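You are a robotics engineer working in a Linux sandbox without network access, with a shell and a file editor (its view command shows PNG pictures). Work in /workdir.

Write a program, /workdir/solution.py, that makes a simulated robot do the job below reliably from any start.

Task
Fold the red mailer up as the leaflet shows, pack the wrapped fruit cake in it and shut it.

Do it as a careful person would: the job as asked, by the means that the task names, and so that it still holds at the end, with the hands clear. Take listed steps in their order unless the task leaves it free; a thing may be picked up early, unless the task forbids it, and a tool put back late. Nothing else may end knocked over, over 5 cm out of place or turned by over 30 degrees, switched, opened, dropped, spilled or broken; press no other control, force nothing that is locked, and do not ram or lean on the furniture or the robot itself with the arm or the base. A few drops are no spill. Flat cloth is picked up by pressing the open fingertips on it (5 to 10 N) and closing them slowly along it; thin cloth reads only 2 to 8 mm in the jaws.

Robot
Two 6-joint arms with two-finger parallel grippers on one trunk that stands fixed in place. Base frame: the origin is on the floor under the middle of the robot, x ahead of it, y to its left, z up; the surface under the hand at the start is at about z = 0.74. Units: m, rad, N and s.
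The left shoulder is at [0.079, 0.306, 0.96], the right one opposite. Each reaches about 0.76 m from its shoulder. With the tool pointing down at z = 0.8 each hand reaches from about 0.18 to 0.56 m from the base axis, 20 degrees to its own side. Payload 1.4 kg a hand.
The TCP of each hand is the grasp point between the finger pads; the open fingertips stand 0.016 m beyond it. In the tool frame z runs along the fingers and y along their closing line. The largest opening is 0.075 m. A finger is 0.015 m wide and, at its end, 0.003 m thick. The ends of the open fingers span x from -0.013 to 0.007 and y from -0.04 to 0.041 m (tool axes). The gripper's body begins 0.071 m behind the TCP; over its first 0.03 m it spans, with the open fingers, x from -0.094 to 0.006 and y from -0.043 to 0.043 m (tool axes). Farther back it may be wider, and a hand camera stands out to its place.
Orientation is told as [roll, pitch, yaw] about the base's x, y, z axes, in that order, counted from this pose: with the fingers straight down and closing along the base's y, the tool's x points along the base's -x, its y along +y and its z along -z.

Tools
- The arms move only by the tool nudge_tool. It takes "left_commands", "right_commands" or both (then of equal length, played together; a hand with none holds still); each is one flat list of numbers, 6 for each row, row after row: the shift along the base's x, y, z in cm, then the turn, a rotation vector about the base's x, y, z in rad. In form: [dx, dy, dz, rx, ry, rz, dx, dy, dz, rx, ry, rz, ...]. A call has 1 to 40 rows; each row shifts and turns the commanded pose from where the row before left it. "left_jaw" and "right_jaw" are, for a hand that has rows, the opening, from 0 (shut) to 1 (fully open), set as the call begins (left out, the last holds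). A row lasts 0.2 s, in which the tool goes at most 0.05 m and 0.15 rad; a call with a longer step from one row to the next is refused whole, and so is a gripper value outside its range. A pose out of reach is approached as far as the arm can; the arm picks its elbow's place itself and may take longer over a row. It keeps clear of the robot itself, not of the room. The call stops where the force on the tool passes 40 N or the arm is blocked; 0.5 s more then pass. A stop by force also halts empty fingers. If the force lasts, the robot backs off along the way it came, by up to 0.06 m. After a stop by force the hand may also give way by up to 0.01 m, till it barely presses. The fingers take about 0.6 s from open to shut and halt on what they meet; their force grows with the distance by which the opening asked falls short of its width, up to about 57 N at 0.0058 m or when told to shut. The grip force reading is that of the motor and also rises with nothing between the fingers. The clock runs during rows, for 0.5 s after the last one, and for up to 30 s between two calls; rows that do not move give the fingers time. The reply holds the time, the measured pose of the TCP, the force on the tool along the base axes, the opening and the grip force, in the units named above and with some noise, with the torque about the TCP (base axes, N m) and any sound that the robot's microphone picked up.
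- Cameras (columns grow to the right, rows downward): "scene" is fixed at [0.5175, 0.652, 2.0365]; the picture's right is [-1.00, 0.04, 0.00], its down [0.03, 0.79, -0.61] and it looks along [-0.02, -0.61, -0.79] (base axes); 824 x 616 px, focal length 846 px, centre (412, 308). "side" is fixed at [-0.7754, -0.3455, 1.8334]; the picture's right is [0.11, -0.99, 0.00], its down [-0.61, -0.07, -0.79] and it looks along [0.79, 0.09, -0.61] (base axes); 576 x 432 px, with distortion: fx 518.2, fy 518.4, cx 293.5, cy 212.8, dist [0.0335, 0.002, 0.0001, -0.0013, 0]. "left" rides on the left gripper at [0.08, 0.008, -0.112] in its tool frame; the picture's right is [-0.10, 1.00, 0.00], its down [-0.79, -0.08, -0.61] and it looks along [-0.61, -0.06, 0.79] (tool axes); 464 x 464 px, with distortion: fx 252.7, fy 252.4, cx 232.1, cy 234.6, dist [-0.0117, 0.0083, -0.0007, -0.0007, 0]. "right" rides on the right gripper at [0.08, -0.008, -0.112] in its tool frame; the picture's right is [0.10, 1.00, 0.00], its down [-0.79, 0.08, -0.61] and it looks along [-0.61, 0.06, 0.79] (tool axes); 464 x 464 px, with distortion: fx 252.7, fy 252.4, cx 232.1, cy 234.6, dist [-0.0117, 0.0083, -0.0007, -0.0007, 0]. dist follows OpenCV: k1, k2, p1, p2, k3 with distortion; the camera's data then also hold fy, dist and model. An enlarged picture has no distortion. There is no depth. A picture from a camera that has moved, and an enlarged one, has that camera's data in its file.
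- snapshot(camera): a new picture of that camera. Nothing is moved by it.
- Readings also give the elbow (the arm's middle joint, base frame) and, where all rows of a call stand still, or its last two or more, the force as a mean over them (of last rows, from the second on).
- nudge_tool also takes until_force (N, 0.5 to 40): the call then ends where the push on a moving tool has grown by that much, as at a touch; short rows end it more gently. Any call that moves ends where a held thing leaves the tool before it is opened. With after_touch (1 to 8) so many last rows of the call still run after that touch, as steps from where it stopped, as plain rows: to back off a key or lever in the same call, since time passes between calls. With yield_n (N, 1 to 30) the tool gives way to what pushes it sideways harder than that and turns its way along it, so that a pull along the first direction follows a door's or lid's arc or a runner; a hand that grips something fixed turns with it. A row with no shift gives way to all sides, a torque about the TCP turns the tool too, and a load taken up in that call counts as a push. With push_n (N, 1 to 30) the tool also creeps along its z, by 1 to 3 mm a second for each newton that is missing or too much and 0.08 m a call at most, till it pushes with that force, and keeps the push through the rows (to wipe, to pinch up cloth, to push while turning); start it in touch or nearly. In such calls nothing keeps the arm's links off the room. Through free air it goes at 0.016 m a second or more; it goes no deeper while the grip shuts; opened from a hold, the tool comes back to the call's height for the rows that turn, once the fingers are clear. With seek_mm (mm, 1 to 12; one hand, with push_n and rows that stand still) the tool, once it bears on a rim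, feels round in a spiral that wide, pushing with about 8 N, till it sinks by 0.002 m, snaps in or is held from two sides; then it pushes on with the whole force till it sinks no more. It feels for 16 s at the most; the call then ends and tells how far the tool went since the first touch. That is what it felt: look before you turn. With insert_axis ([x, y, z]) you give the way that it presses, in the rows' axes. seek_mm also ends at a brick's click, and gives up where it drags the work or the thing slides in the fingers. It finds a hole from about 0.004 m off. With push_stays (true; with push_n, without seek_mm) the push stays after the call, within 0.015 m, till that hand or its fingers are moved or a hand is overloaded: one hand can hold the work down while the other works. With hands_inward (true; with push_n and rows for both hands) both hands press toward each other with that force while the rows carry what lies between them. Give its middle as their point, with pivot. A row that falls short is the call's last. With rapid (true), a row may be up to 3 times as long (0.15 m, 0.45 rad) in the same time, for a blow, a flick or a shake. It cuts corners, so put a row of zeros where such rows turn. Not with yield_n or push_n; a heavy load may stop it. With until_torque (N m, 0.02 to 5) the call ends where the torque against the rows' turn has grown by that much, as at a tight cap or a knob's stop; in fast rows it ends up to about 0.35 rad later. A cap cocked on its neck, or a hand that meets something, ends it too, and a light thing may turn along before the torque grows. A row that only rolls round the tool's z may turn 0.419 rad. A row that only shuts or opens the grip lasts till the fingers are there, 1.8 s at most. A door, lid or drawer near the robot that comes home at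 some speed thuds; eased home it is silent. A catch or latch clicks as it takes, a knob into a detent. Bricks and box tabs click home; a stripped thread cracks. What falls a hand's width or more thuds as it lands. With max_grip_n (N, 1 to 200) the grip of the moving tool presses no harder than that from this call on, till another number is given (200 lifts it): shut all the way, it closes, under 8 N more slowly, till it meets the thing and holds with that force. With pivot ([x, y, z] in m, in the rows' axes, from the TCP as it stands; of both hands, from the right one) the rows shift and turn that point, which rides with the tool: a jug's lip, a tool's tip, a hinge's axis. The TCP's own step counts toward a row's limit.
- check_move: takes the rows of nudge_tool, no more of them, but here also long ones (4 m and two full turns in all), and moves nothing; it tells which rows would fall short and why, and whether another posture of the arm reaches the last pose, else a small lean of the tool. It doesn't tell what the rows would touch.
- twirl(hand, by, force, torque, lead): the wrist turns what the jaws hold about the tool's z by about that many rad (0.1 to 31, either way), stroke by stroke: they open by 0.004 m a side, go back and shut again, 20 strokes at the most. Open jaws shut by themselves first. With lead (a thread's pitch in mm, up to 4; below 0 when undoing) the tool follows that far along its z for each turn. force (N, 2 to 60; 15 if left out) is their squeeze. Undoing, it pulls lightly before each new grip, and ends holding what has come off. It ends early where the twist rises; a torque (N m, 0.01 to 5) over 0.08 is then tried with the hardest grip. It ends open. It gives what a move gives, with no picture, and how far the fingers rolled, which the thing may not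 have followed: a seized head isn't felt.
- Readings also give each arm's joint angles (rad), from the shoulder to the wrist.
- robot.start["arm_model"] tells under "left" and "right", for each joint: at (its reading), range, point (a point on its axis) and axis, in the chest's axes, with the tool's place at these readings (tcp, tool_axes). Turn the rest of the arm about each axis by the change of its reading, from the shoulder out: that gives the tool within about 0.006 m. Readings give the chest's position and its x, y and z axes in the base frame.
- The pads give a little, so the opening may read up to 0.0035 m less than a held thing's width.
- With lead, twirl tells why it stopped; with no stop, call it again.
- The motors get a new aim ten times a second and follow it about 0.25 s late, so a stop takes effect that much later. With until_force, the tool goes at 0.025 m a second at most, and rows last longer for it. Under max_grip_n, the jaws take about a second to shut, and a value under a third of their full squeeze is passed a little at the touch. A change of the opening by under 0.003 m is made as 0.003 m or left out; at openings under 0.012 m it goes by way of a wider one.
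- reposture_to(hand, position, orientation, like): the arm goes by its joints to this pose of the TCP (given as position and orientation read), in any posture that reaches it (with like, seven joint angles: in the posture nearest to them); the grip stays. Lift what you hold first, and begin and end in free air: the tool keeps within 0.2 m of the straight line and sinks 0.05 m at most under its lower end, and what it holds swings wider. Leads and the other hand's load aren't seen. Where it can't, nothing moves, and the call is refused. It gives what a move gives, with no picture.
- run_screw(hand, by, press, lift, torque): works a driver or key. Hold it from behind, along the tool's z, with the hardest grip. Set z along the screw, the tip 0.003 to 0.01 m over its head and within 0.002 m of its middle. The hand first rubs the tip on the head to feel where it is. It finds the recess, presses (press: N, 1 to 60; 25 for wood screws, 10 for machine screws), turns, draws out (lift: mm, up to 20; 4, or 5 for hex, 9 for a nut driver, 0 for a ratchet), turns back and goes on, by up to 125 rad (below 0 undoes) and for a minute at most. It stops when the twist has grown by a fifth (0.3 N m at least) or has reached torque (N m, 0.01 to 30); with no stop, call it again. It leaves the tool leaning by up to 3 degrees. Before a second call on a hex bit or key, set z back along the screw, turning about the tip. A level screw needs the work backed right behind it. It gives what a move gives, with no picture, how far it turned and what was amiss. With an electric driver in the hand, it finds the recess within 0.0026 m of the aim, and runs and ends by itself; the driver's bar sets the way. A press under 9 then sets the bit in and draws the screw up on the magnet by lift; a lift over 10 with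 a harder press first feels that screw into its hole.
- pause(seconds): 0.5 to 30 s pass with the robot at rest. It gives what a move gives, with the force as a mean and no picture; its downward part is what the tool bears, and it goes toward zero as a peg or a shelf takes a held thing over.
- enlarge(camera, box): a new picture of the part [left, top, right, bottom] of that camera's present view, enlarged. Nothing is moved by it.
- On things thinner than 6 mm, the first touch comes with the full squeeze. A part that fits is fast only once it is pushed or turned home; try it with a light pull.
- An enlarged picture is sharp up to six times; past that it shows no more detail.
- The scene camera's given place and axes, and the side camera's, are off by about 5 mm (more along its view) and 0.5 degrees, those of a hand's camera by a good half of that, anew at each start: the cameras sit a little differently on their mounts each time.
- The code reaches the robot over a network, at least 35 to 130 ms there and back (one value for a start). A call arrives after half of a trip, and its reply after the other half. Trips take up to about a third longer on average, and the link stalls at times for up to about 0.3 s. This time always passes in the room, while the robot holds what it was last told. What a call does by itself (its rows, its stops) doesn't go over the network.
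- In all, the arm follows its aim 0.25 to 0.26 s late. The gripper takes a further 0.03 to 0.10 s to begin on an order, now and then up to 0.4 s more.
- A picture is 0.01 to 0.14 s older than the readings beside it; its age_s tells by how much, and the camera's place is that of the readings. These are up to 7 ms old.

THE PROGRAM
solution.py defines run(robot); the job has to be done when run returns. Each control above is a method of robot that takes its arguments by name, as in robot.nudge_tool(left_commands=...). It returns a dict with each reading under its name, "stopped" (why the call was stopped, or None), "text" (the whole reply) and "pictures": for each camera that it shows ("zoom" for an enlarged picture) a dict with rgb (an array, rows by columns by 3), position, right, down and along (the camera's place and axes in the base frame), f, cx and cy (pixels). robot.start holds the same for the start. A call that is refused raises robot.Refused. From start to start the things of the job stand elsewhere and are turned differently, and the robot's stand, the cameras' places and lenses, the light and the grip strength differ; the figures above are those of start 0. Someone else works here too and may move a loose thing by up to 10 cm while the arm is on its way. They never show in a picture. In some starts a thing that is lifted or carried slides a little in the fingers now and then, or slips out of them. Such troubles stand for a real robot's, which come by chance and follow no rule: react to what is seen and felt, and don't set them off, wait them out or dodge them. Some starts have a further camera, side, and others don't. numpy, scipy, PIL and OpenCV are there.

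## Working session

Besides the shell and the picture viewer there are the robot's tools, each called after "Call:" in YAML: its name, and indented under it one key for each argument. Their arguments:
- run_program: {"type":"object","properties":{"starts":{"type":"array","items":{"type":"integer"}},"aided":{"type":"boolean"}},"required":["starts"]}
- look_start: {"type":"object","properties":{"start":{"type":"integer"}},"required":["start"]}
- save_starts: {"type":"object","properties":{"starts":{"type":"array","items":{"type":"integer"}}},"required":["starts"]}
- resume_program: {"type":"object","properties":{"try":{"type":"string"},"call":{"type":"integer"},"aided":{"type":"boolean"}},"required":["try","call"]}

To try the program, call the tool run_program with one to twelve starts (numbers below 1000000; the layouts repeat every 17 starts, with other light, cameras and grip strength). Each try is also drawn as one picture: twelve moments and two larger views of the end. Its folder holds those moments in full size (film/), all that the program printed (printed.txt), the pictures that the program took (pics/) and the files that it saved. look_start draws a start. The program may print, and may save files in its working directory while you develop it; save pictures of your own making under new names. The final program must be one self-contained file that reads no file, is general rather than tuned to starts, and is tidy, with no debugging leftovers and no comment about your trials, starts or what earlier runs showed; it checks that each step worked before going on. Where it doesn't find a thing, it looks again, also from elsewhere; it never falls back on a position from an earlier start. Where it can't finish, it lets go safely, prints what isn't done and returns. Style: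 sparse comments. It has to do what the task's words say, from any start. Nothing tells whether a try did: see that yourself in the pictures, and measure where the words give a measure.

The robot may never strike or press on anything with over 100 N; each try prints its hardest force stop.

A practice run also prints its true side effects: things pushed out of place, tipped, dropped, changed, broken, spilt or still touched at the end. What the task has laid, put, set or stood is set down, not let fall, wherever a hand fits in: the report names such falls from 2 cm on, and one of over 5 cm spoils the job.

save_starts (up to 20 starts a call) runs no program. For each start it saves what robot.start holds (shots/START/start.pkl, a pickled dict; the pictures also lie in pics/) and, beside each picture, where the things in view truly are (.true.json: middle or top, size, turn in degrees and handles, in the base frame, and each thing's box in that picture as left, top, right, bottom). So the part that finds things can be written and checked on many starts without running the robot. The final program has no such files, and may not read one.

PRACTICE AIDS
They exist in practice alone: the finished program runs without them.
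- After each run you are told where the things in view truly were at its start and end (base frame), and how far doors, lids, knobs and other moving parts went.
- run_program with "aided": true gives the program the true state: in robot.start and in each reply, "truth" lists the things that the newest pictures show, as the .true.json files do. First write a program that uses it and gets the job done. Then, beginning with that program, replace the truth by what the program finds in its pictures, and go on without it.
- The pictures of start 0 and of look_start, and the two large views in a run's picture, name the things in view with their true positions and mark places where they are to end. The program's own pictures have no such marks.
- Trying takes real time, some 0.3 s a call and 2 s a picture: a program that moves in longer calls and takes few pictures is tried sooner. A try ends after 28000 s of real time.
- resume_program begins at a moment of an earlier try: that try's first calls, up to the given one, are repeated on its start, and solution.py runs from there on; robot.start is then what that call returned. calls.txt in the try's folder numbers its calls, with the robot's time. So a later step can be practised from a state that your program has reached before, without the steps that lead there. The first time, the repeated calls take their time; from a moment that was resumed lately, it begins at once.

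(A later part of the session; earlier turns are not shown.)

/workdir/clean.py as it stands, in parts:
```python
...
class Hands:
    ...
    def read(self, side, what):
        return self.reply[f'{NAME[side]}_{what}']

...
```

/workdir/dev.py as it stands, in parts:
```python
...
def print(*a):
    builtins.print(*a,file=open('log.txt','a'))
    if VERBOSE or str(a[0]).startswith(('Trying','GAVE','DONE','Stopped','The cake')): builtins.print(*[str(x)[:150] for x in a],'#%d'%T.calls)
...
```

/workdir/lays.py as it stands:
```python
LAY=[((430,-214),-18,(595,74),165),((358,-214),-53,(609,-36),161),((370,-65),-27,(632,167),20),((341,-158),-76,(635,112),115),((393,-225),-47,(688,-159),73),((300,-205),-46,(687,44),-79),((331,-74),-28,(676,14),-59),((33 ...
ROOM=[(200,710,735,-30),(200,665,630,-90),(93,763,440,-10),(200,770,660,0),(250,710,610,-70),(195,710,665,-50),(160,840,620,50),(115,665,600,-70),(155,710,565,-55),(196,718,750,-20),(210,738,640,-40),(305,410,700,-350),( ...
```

```bash
cd /workdir && cat ed.py && cat dry.py | head -80 && cat dev.py | head -120
```

```text
def sub(f,a,b,n=1):
    s=open(f).read(); assert s.count(a)>=1,(f,a); open(f,'w').write(s.replace(a,b) if n==0 else s.replace(a,b,n))
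def between(f,a,b,new):
    s=open(f).read(); i=s.index(a); j=s.index(b,i+1) if b else len(s); open(f,'w').write(s[:i]+new+s[j:])
"""dry run of the whole job with ideal arms and make-believe perception: python3 dry.py LAYOUT"""
import sys,pickle,io,contextlib
for f in 'k1 f1 p1 p2 p3 f2 p4 j1'.split(): exec(open(f+'.py').read().replace("raise Trouble('a finger slid off the card')",'pass'))
from lays import *
src=open('syn.py').read(); exec(src[src.index('def frame'):src.index('def cloud')])
np.set_printoptions(precision=0,suppress=True,linewidth=200)
class Fake:
    def __init__(s,i):
        s.start=pickle.load(open(f'shots/{i}/start.pkl','rb')); s.arm={k:Arm(s.start,k) for k in SIDES}; s.n=0; s.t=0; s.width=3
        s.r={k:v for k,v in s.start.items() if k not in('pictures','arm_model')}; s.r.update(text='click, click',stopped=None); s.pts=[]
    def nudge_tool(s,**k):
        s.n+=1
        for h in SIDES:
            n=NAME[h]; rows=np.reshape(k.get(n+'_commands',[]),(-1,6)); assert len(rows)<=40
            p=np.array(s.r[n+'_position'])*1000; R=Rotation.from_euler('xyz',s.r[n+'_orientation']).as_matrix()@DOWN; q=None
            for w in rows:
                assert np.linalg.norm(w[:3])<=5 and np.linalg.norm(w[3:])<=.15
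                p,R=p+w[:3]*10,rot(w[3:])@R; q=s.arm[h].posture(p+TIP*R[:,2],R)
                if q is None or s.arm[h].margin(q)<0: print('  BEYOND',n,s.n,p,None if q is None else '%.1f'%np.degrees(s.arm[h].margin(q)))
            s.r[n+'_position']=p/1000; s.r[n+'_orientation']=Rotation.from_matrix(R@DOWN).as_euler('xyz')
            if q is not None: j=np.zeros(7); j[JOINTS]=q; s.r[n+'_joint angles']=j
            if n+'_jaw' in k: s.r[n+'_opening']=max(k[n+'_jaw']*.075,.055 if k['max_grip_n']==5 else .003)
        s.t+=.5+.2*max(len(k.get(NAME[h]+'_commands',[])) for h in SIDES)/6; return dict(s.r)
    def pause(s,seconds): s.t+=seconds; return dict(s.r)
Hands.say=lambda *a:None
st=lambda *a:None
_move=Hands.move
Hands.move=lambda s,paths,tag=None,**k:_move(s,paths,**k)
SEED=0
def dry(i):
    global find_cake,find_mailer,table_votes,Room
    J=np.random.default_rng(SEED).normal(size=8)*(SEED>0); L0=LAY[i]; LAY[i]=(tuple(L0[0]+J[:2]*8),L0[1]+J[2]*2,tuple(L0[2]+J[3:5]*(50 if SEED>=100 else 8)),L0[3]+J[5]*(20 if SEED>=100 else 3)); R0=ROOM[i]; ROOM[i]=(R0[0]+J[:2]@frame(i)[0][:2]*8+J[6]*4,R0[1],R0[2]+J[7]*15,R0[3]); room,pose,cake=synth(i); LAY[i]=L0; ROOM[i]=R0; R=Fake(i); job=Job(R); E=job.eyes
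    E.view=lambda side:None
    def survey(): E.overview(); E.poses=[pose]; E.circle(laid(50*X,pose))
    E.survey=survey; E.sight=lambda v:len(v); job.map_room=lambda:setattr(job,'room',room)
    find_cake=lambda v,c,r:(cake if job.cake is None else job.cake).copy()
    find_mailer=lambda v,p,a,o:(0,p,{**a,**o}); job.holds_cake=lambda:job.rig.opening(1)==64 or job.rig.opening(-1)==64
    t=job.try_to
    def try_to(action,*a,**k):
        t(action,*a,**k); n=action.__name__
        if n in('park_cake','pack_cake') and not job.packed: print(' cake',job.cake,end='')
        if n=='slide': print(' box',job.pose,end='')
    job.try_to=try_to
    global drag_hold
    if 'c' in sys.argv:
        _go=job.rig.move
        def mv(paths,tag=None,**k):
            if tag=='dragged':
                for s,path in paths.items():
                    o=[]
                    for p,Rr,w in (path[0],path[-1]):
                        a=job.rig.arms[s]; q=job.rig.solve(s,p,Rr,18); d=lambda F:(a.chain(q+a.give(q,np.r_[F,0,0,0]))[0]+16*a.chain(q+a.give(q,np.r_[F,0,0,0]))[1][:,2]-a.chain(q)[0]-16*a.chain(q)[1][:,2])[2]
                        o+=['%s k%.1f c%.2f'%(p[:2],1/d(Z),d(Z-.6*unit(w*(1,1,0)))/d(Z))]
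                    print('\n   ',NAME[s],*o,end='')
            _go(paths,**k)
        job.rig.move=mv
    _F=FETCHES; _lay=lay_cake
    def lay(rig,side):
        g=rig.go
        def go(side,*path,**k):
            if k.get('tag')=='over': print(' LAY',side,'depth',np.array([room.depth((rig.origin+rig.axes@p[0])[:2]) for p in path]),end='')
            if not rig.reaches(side,*[p for p in path if p[1] is not None]): print(' SLACK',k.get('tag'),[int(rig.reaches(side,p)) for p in path],np.degrees(np.arccos(-path[0][1][2,2])).round(),[np.degrees(rig.solve(side,*p[:2],18)) for p in path[-2:]],end='')
            g(side,*path,**k)
        rig.go=go; _lay(rig,side); del rig.go
    globals()['lay_cake']=lay
    def hook(ways,fetch):
        def done(rig,side,path):
            fetch(rig,side,path); n=ways.__name__; print(' '+n,path[1][0],end='')
            if n=='draws': job.cake=job.cake+np.r_[(turn(Z,job.cake[2])@(path[-1][0]-path[0][0]))[:2],0]; return
            s=np.sign([path[1][0][0],path[-1][0][1]]); d=(-12,41,24) if n=='rakes' else (-35,12,13)
            job.cake=job.cake+np.r_[turn(Z,job.cake[2])[:2,:2]@(s*d[:2]),d[2]*s.prod()]
        return ways,done
    globals()['FETCHES']=[hook(*f) for f in _F]
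    print(i,end=':')
    try:
        for part in (job.set_out, job.raise_ends, job.turn_in_ears, job.lock_sides, job.pack, job.shut): part()
        print(' DONE calls',R.n,'t %.0f'%R.t)
    except Trouble as e: print(' GAVE UP',e)
    globals()['FETCHES']=_F; globals()['lay_cake']=_lay
for i in sys.argv[1:]:


import pickle, os, time, builtins
VERBOSE=False
def print(*a):
    builtins.print(*a,file=open('log.txt','a'))
    if VERBOSE or str(a[0]).startswith(('Trying','GAVE','DONE','Stopped','The cake')): builtins.print(*[str(x)[:150] for x in a],'#%d'%T.calls)
TN={'front wall':'front','back wall':'back','lid':'lid','tuck flap':'flap'}
for _s in SIDES:
    for _a,_b in (('front ear','front ear'),('back ear','back ear'),('outer wall','outer'),('wall top','rim'),('inner wall','inner'),('lid wing','wing')): TN[NAME[_s]+' '+_a]=(_b,_s)
def sn(k): return k[:2] if isinstance(k,str) else 'RL'[k[1]>0]+(k[0][0]+'e' if 'ear' in k[0] else k[0][0])
def f1(v): return '['+' '.join('%.1f'%x for x in v)+']'
def f0(v): return '['+' '.join('%d'%round(x) for x in v)+']'
class T:
    start=None; ang={}; shown={}; box=None; cake=None; gauge=None; log=[]; marks=[]; calls=0; tilt=0; ctilt=0; cz=0
def note(reply):
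    for t in reply.get('truth',[]):
        if t['name']=='red mailer': T.box=np.r_[np.array(t['centre'][:2])*1000,t['yaw']+90]; T.tilt=t['tilt']
        elif 'cake' in t['name']: T.cake=np.r_[np.array(t['centre'][:2])*1000,t['yaw']]; T.ctilt=t['tilt']; T.cz=t['centre'][2]*1000-740
        elif t['name'][11:] in TN: T.ang[TN[t['name'][11:]]]=t['now']
def mine(p):
    a,b=T.gauge; return np.r_[b[:2]+turn(Z,b[2]-a[2])[:2,:2]@(p-a)[:2],p[2]+b[2]-a[2]]
def wrap(d,m=360): return np.r_[d[:2],(d[2]+m/2)%m-m/2]
class Spy:
    def __init__(s,robot): s.r=robot; s.start=robot.start; s.Refused=robot.Refused; note(s.start)
    def __getattr__(s,name):
        def call(**k):
            r=getattr(s.r,name)(**k); T.calls+=1; note(r); return r
        return call
_Hands=Hands
class Hands(_Hands):
    def move(s,paths,tag=None,**k):
        try: _Hands.move(s,paths,**k)
        except Trouble as e:
            s.say('TROUBLE %s %s'%(tag,e),paths); raise
        if tag: s.say(tag,paths)
        elif s.extra(): print('  ',s.extra())
    def extra(s):
        return ''.join(' <'+l[:150]+'>' for l in s.reply['text'].split('\n') if l and not l.startswith(('t:','left_','right_','left joints','right joints','chest','stops so','stopped')))
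    def say(s,tag,hs=()):
        o='   '+tag
        for h in hs: o+=' %s%s e%s F%s w%.1f'%(NAME[h][0],f0(s.tip(h)[0]),f0(s.tip(h)[0]-s.aim[h][0]),f0(s.axes.T@s.reply.get(NAME[h]+'_mean force',s.read(h,'ft_force'))),s.opening(h))
        for h in SIDES:
            F=s.axes.T@s.read(h,'ft_force')
            if h not in hs and np.linalg.norm(F)>27: o+=' (%s F%s)'%(NAME[h][0],f0(F))
        if T.gauge is not None and T.box is not None:
            for nm,p,tl in (('box',T.box,T.tilt),('cake',T.cake,T.ctilt)):
                if np.abs(p-T.shown.get(nm,0)).max()>1.5 or abs(tl-T.shown.get(nm+'t',0))>1:
                    q=mine(p); o+=' %s%s/%d'%(nm,f0(wrap(np.r_[(s.axes.T@(np.r_[q[:2],740]-s.origin))[:2],q[2]-np.degrees(rotvec(s.axes)[2])])),tl); T.shown[nm]=p; T.shown[nm+'t']=tl
        for k,v in T.ang.items():
            if abs(v-T.shown.get(k,0))>1.5: o+=' %s=%d'%(sn(k),round(v)); T.shown[k]=v
        print(o+s.extra())
_Eyes=Eyes
class Eyes(_Eyes):
    def view(s,side):
        pic=s.robot.snapshot(camera=NAME[side])['pictures'][NAME[side]]; H=s.rig
        T.log.append(dict(side=side,pic=dict(pic,rgb=cv2.imencode('.png',pic['rgb'],[cv2.IMWRITE_PNG_COMPRESSION,1])[1]),w=H.opening(side),err=H.arms[side].errors.copy(),box=T.box,cake=T.cake,ang=dict(T.ang),gauge=T.gauge,call=T.calls,ctilt=T.ctilt))
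        v=View(pic,H.arms[side],H.opening(side)); v.n=len(T.log)-1; return v
    def sight(s,views):
        n=_Eyes.sight(s,views); T.gauge=None if T.box is None else (T.box,s.poses[-1])
        print('cal %d/%d'%(n,len(views)),*map(f1,s.poses),'true',T.box,'rms %.2f'%np.sqrt(np.mean(calibrate.left**2))); return n
_find_mailer=find_mailer
def find_mailer(views,pose,angles,outcome,*more):
    t=time.time(); bad,p,a=_find_mailer(views,pose,angles,outcome,*more); T.marks.append(('mailer',[v.n for v in views],pose,dict(angles),outcome,p,a))
    o='look #%d bad %.3f %s'%(T.calls,bad,f0(p))
    if T.gauge is None: print(o,*['%s=%d'%(sn(k),round(a[k])) for k in a if k in outcome or abs(a[k]-angles[k])>3]); return bad,p,a
    e=wrap(p-mine(T.box)); print(o,'err',f1(e),*['%s=%d(%d)'%(sn(k),round(a[k]),round(T.ang.get(k,0))) for k in a if k in outcome or abs(a[k]-T.ang.get(k,0))>5])
    if CHEAT:
        a={k:(T.ang[k] if abs(a[k]-T.ang[k])>3 else a[k]) for k in a}
        if np.abs(e).max()>5: p=p-e; print('   (true pose used)')
        bad=0
    return bad,p,a
_find_cake=find_cake
def find_cake(views,centre,reach):
    p=_find_cake(views,centre,reach); T.marks.append(('cake',[getattr(v,'n',-1) for v in views],centre,reach,p))
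    print('   cake',None if p is None else f0(p)+(f1(wrap(p-mine(T.cake),180)) if T.gauge else ''))
    if CHEAT and T.gauge and len(views)==1 and (p is None or np.abs(wrap(p-mine(T.cake),180)).max()>6): p=mine(T.cake); print('   (true cake used)')
    return p
_Job=Job
class Job(_Job):
    def map_room(s):
        _Job.map_room(s); r=s.room; print('room',r.angle,'%.0f'%r.offset,*map(f0,r.goals.values()))
    def try_to(s,action,*a,**k):
        print('>',action.__name__,*[x for x in a if isinstance(x,int)],'#%d'%T.calls,'t%.0f'%s.rig.reply['t']); s.save()
        if STOP(s,action): raise SystemExit
        _Job.try_to(s,action,*a,**k)
    def save(s):
        T.marks.append(('state',T.calls,dict(pose=s.pose,cake=s.cake,angles=dict(s.rig.angles),packed=s.packed,gauge=T.gauge,err={k:a.errors for k,a in s.rig.arms.items()},sent=dict(s.rig.sent),room={k:getattr(s.room,k) for k in ('angle','offset','edge','home','goals')},field=np.float16(s.room.clear(MAP[...,:2])),truth=(T.box,T.cake,dict(T.ang)),extra={k:v for k,v in s.__dict__.items() if k not in('rig','eyes','room','views')})))
def dump(robot):
    st=T.start or dict(robot.start)
    import resource; print('memory',resource.getrusage(0).ru_maxrss//1000)
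    pickle.dump((st,T.log,T.marks),open('log.pkl','wb'))
CHEAT=False
STOP=lambda job,action: False
def resumed(robot,run,call):
    import glob
    st,_,marks=pickle.load(open(glob.glob(f'/workdir/runs/{run}*/log.pkl')[0],'rb')); S=[m[2] for m in marks if m[0]=='state' and m[1]==call][-1]
    T.start=st; T.calls=call; T.gauge=S['gauge']; job=Job.__new__(Job); spy=Spy(robot)
    if 'truth' in S: T.box,T.cake,T.ang=S['truth']; T.shown=dict(T.ang); note(robot.start)
    rig=job.rig=Hands.__new__(Hands); rig.robot=spy; rig.reply=robot.start; rig.clicks=0; rig.angles=dict(S['angles']); rig.arms={s:Arm(st,s) for s in SIDES}
    for s in SIDES: rig.arms[s].correct(S['err'][s])
    job.eyes=Eyes(spy,rig); job.__dict__.update(S.get('extra',{})); job.pose,job.cake,job.packed=S['pose'],S['cake'],S['packed']
    r=job.room=Room.__new__(Room); r.__dict__.update(S['room']); F=np.float32(S.get('field',np.full(MAP.shape[:2],200.)))
    r.clear=lambda points: ndimage.map_coordinates(F,np.moveaxis(points-CORNER,-1,0)/CELL,order=1,mode='nearest')
    r.costs={'edge':r.edge_cost,'flat':r.work_cost,'work':r.work_cost,'pack':r.pack_cost}; r.goals['flat']=r.home; r.goals['pack']=PLACES[r.pack_cost(PLACES).argmin()]; r.near=LEFT if r.home[1]>-30 else RIGHT
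    rig.origin,rig.axes=np.r_[job.pose[:2],TABLE],turn(Z,job.pose[2]); rig.sent=dict(S['sent']); rig.rests=dict.fromkeys(SIDES,20)
    rig.aim={}
    for s in SIDES:
        tcp,R=rig.sent[s]; tip,R=rig.arms[s].pose(rig.arms[s].posture(tcp+TIP*R[:,2],R)); rig.aim[s]=(rig.axes.T@(tip-rig.origin),rig.axes.T@R,np.zeros(6))
    return job
def play(robot,job,*parts):
    try:
        for part in parts: part()
        print('DONE')
    except Trouble as e: print('GAVE UP',e)
    except SystemExit: pass
    except Exception:
        import traceback; print('GAVE UP crash',traceback.format_exc().split('\n')[-2]); print(traceback.format_exc())
    finally:
        try: job.save()
```

```bash
cd /workdir && tail -5 dry.py && python3 - <<'E'
s=open('dry.py').read()
s=s.replace("        s.n+=1\n","        s.n+=1; s.sum=getattr(s,'sum',0)+sum(np.abs(v).sum() for v in k.values())\n")
s=s.replace("print(' DONE calls',R.n,'t %.0f'%R.t)","print(' DONE calls',R.n,'t %.0f'%R.t,'sum %.4f'%R.sum)")
open('dry.py','w').write(s)
E
(time python3 dry.py 0 1 2 3 4 5 6 7 8 > d1.txt) 2>&1 | grep real & (python3 dry.py 9 10 11 12 13 14 15 16 > d2.txt); wait; cat d1.txt d2.txt | tee dry_before.txt | cut -c1-260
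```

```text
    except Trouble as e: print(' GAVE UP',e)
    globals()['FETCHES']=_F; globals()['lay_cake']=_lay
for i in sys.argv[1:]:
    if i[0]=='s': SEED=int(i[1:])
    elif i!='c': dry(int(i))
real	0m33.970s
0: cake [656. 134. 164.] box [371. -69. -28.] box [395. -54.   0.] box [413. -72. -20.] LAY 1 depth [170. 118.  77.  44. 131.] cake [656. 134. 164.] box [395. -54.   0.] DONE calls 452 t 1042 sum 22706.1831
1: cake [656. 134. 164.] box [371. -69. -28.] box [395. -54.   0.] box [413. -72. -20.] LAY 1 depth [170. 118.  77.  44. 131.] cake [656. 134. 164.] box [395. -54.   0.] DONE calls 452 t 1043 sum 22711.8344
2: cake [656. 270.  -3.] box [374.  84. -26.] box [395.  54.   2.] box [410.  42. -12.] LAY 1 depth [182. 131.  69.  45. 157.] cake [656. 270.  -3.] box [395.  54.   2.] DONE calls 452 t 1042 sum 22745.0075
3: cake [656. 134. 164.] box [371. -69. -28.] box [395. -54.   0.] box [413. -72. -20.] LAY 1 depth [170. 118.  77.  44. 131.] cake [656. 134. 164.] box [395. -54.   0.] DONE calls 452 t 1042 sum 22742.1090
4: rakes [-42. -45.  31.] cake [ 652. -136.   49.] cake [600.  21.   9.] cake [680. 182. -11.] box [ 371. -141.  -28.] box [ 416. -102.    0.] box [ 434. -123.  -20.] LAY 1 depth [102.  78.  77.  44. 131.] cake [680. 182. -11.] box [ 416. -102.    0.] DONE cal
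5: rakes [-50.  45.  31.] cake [649.  24. -55.] cake [656. 142. -15.] box [377. -57. -26.] box [395. -48.   0.] box [410. -66. -20.] LAY 1 depth [170. 116.  76.  43. 131.] cake [656. 142. -15.] box [395. -48.   0.] DONE calls 468 t 1073 sum 23390.0400
6: draws [-51.  -5.  31.] cake [602.  44. -59.] cake [656. 198. -10.] box [374. -12. -26.] box [395.   0.   0.] box [410. -18. -20.] LAY 1 depth [165. 113.  76.  43. 131.] cake [656. 198. -10.] box [395.   0.   0.] DONE calls 471 t 1072 sum 23343.4596
7: cake [656. 166. 167.] box [360.   6. -42.] box [371.  51. -28.] box [392. -24.   0.] box [398. -33.  -4.] LAY 1 depth [232. 165.  60.  45. 180.] cake [656. 166. 167.] DONE calls 452 t 1045 sum 22504.2985
8: rakes [-42.  45.  31.] cake [568.  93. -69.] cake [656. 198. -10.] box [371.  -6. -28.] box [392.   0.   0.] box [410. -18. -18.] LAY 1 depth [170. 117.  73.  43. 137.] cake [656. 198. -10.] box [392.   0.   0.] DONE calls 468 t 1071 sum 23317.3424
9: cake [664. 198. -10.] box [377. -60. -26.] box [395. -51.   0.] box [413. -69. -20.] LAY 1 depth [133.  93.  78.  45. 132.] cake [664. 198. -10.] box [395. -51.   0.] DONE calls 452 t 1042 sum 22712.9384
10: box [377. -81. -26.] box [398. -66.   0.] box [416. -84. -20.] LAY 1 depth [164. 110.  76.  43. 131.] cake [666. 137.   6.] box [398. -66.   0.] DONE calls 436 t 1008 sum 22009.6433
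11: cake [656. 198. 170.] box [404.   0.   0.] LAY 1 depth [350. 290. 138.  83.  84.] cake [656. 198. 170.] DONE calls 404 t 958 sum 20502.6347
12: rakes [-60.  39.  31.] cake [652.  -2. -72.] draws [-55.  -6.  34.] cake [579.  31. -72.] cake [672. 270.  -3.] box [371.  42. -28.] box [404.  72.  -2.] box [419.  54. -22.] LAY 1 depth [165. 115.  79.  44. 126.] cake [672. 270.  -3.] box [404.  72.  -2.]
13: cake [664. 278.  -2.] box [371.  87. -28.] box [392.  18.   0.] box [398.  12.  -6.] LAY 1 depth [184. 138.  61.  44. 174.] cake [664. 278.  -2.] DONE calls 436 t 1016 sum 22133.4347
14: box [371.   6. -28.] draws [-53.  -2.  31.] cake [666. 214. -23.] cake [664. 262.  -4.] box [425.  66.  -6.] cake [680. 174. -11.] box [434.  51. -26.] LAY 1 depth [213. 146.  84.  45. 112.] cake [680. 174. -11.] box [425.  66.  -6.] DONE calls 487 t 1109 
15: cake [664. 254. 176.] box [371.  87. -28.] box [392.  33.   0.] box [401.  21.  -8.] LAY 1 depth [201. 153.  65.  45. 169.] cake [664. 254. 176.] box [392.  33.   0.] DONE calls 452 t 1042 sum 22795.7022
16: cake [656. 198. -10.] box [374.  72. -26.] box [392.   0.   0.] box [398.  -6.  -6.] LAY 1 depth [224. 165.  63.  45. 175.] cake [656. 198. -10.] DONE calls 436 t 1016 sum 21982.4984
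```

```bash
cd /workdir && cat t51.py | head -40; cat t36.py | head -40; cat off.py | head -40
```

```text
exec(open('off.py').read())
import re
for d in sorted(glob.glob('runs/08[059]*/log.txt')+glob.glob('runs/090*/log.txt')):
    bad=[float(x) for x in re.findall(r'look #\d+ bad ([\d.]+)',open(d).read())]
    if not any(b>0.0015 for b in bad): continue
    L=Log(d.split('/')[1])
    for m,b0 in zip(L.looks,bad):
        if b0<0.0015: continue
        _,ns,pose,angles,outcome,p,a=m; V=[L.view(n) for n in ns]; tp,ta=L.truth(ns[-1])
        b,p2,a2=find_mailer(V,pose,angles,outcome)
        print(d.split('/')[1],L.log[ns[0]]['call'],b0,'%.4f'%b,(p2-p).round(1),' '.join('%s=%d>%d(%d)'%(sn(k),a[k],a2[k],ta[k]) for k in a if abs(a[k]-a2[k])>2),flush=True)
exec(open('off.py').read())
H=[];F=[]
for r in sorted(glob.glob('runs/07[6-9]_*/log.pkl'))[int(sys.argv[1])::2]:
    st,log,marks=pickle.load(open(r,'rb')); L=Log.__new__(Log); L.st,L.log,L.marks=st,log,marks; seen=set(); o=[]
    for m in marks:
        if m[0]!='cake' or min(m[1])<0 or log[m[1][0]]['gauge'] is None: continue
        t=L.truth(m[1][0],'cake')[0]; key=(len(m[1]),log[m[1][0]]['side'],tuple(np.round(t/6)),tuple(m[3]))
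        if (key in seen and len(m[1])>1) or len(o)>13 or (np.abs(t-m[2])[:2]>np.array(m[3])+10).any(): continue
        seen.add(key)
        p=find_cake([L.view(n) for n in m[1]],m[2],m[3])
        if p is None: o.append('%d:-(%d)'%(len(m[1]),m[1][0])+('' if m[4] is None else '!')); continue
        e=np.r_[(np.r_[(p-t)[:2],0]@turn(Z,t[2]))[:2],((p-t)[2]+90)%180-90]; (H if len(m[1])==1 else F).append(e)
        o.append('%d:%.0f/%.0f/%.0f'%(len(m[1]),*np.abs(e)))
    print(r[5:16].ljust(12),*o)
print('hover',np.sqrt(np.mean(np.square(H),0)),'far',np.sqrt(np.mean(np.square(F),0)))
import pickle,time,sys,glob,copy
for f in 'k1 f1 p1 p2 p3 f2 p4'.split(): exec(open(f+'.py').read())
np.set_printoptions(precision=1,suppress=True,linewidth=200)
def sn(k): return k[:2] if isinstance(k,str) else 'RL'[k[1]>0]+(k[0][0]+'e' if 'ear' in k[0] else k[0][0])
class Log:
    def __init__(s,run):
        s.st,s.log,s.marks=pickle.load(open(glob.glob(f'runs/{run}*/log.pkl')[0],'rb')); s.looks=[m for m in s.marks if m[0]=='mailer']; s.cakes=[m for m in s.marks if m[0]=='cake']
    def view(s,n):
        l=s.log[n]; a=Arm(s.st,l['side']); a.correct(l['err']); return View(dict(l['pic'],rgb=cv2.imdecode(l['pic']['rgb'],1)),a,l['w'])
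    def truth(s,n,what='box'):
        l=s.log[n]; a,b=l['gauge']; p=l[what]
        return np.r_[b[:2]+turn(Z,b[2]-a[2])[:2,:2]@(p-a)[:2],p[2]+b[2]-a[2]],{k:l['ang'].get(k,0) for k in PANELS}
def faces_at(pose,ang): return [laid(f,pose) for f in mailer_faces(ang)]
def show(v,faces=None,crop=False,r=2):
    im=np.clip(v.colours()[...,::-1],0,255).astype('u1').copy(); im[v.hidden]=im[v.hidden]*0.6+(90,0,0)
    if faces is not None:
        P=v.project(np.vstack(faces)[v.contour(faces)])
        for p in P: cv2.circle(im,(int(p[0]*4),int(p[1]*4)),r*4,(0,255,0),-1,cv2.LINE_AA,2)
        if crop:
            c=np.clip(P,0,927); m=(c.min(0)+c.max(0))/2; h=min(464,int(np.ptp(c,axis=0).max()/2+20)); m=np.clip(m,h,928-h).astype(int); im=im[m[1]-h:m[1]+h,m[0]-h:m[0]+h]
    return im
def sheet(ims,cols=4,w=380):
    ims=[cv2.resize(i,(w,int(w*i.shape[0]/i.shape[1])),interpolation=cv2.INTER_AREA) for i in ims]
    while len(ims)%cols: ims.append(ims[0]*0)
    cv2.imwrite('v/m.png',np.vstack([np.hstack(ims[k:k+cols]) for k in range(0,len(ims),cols)]))
```

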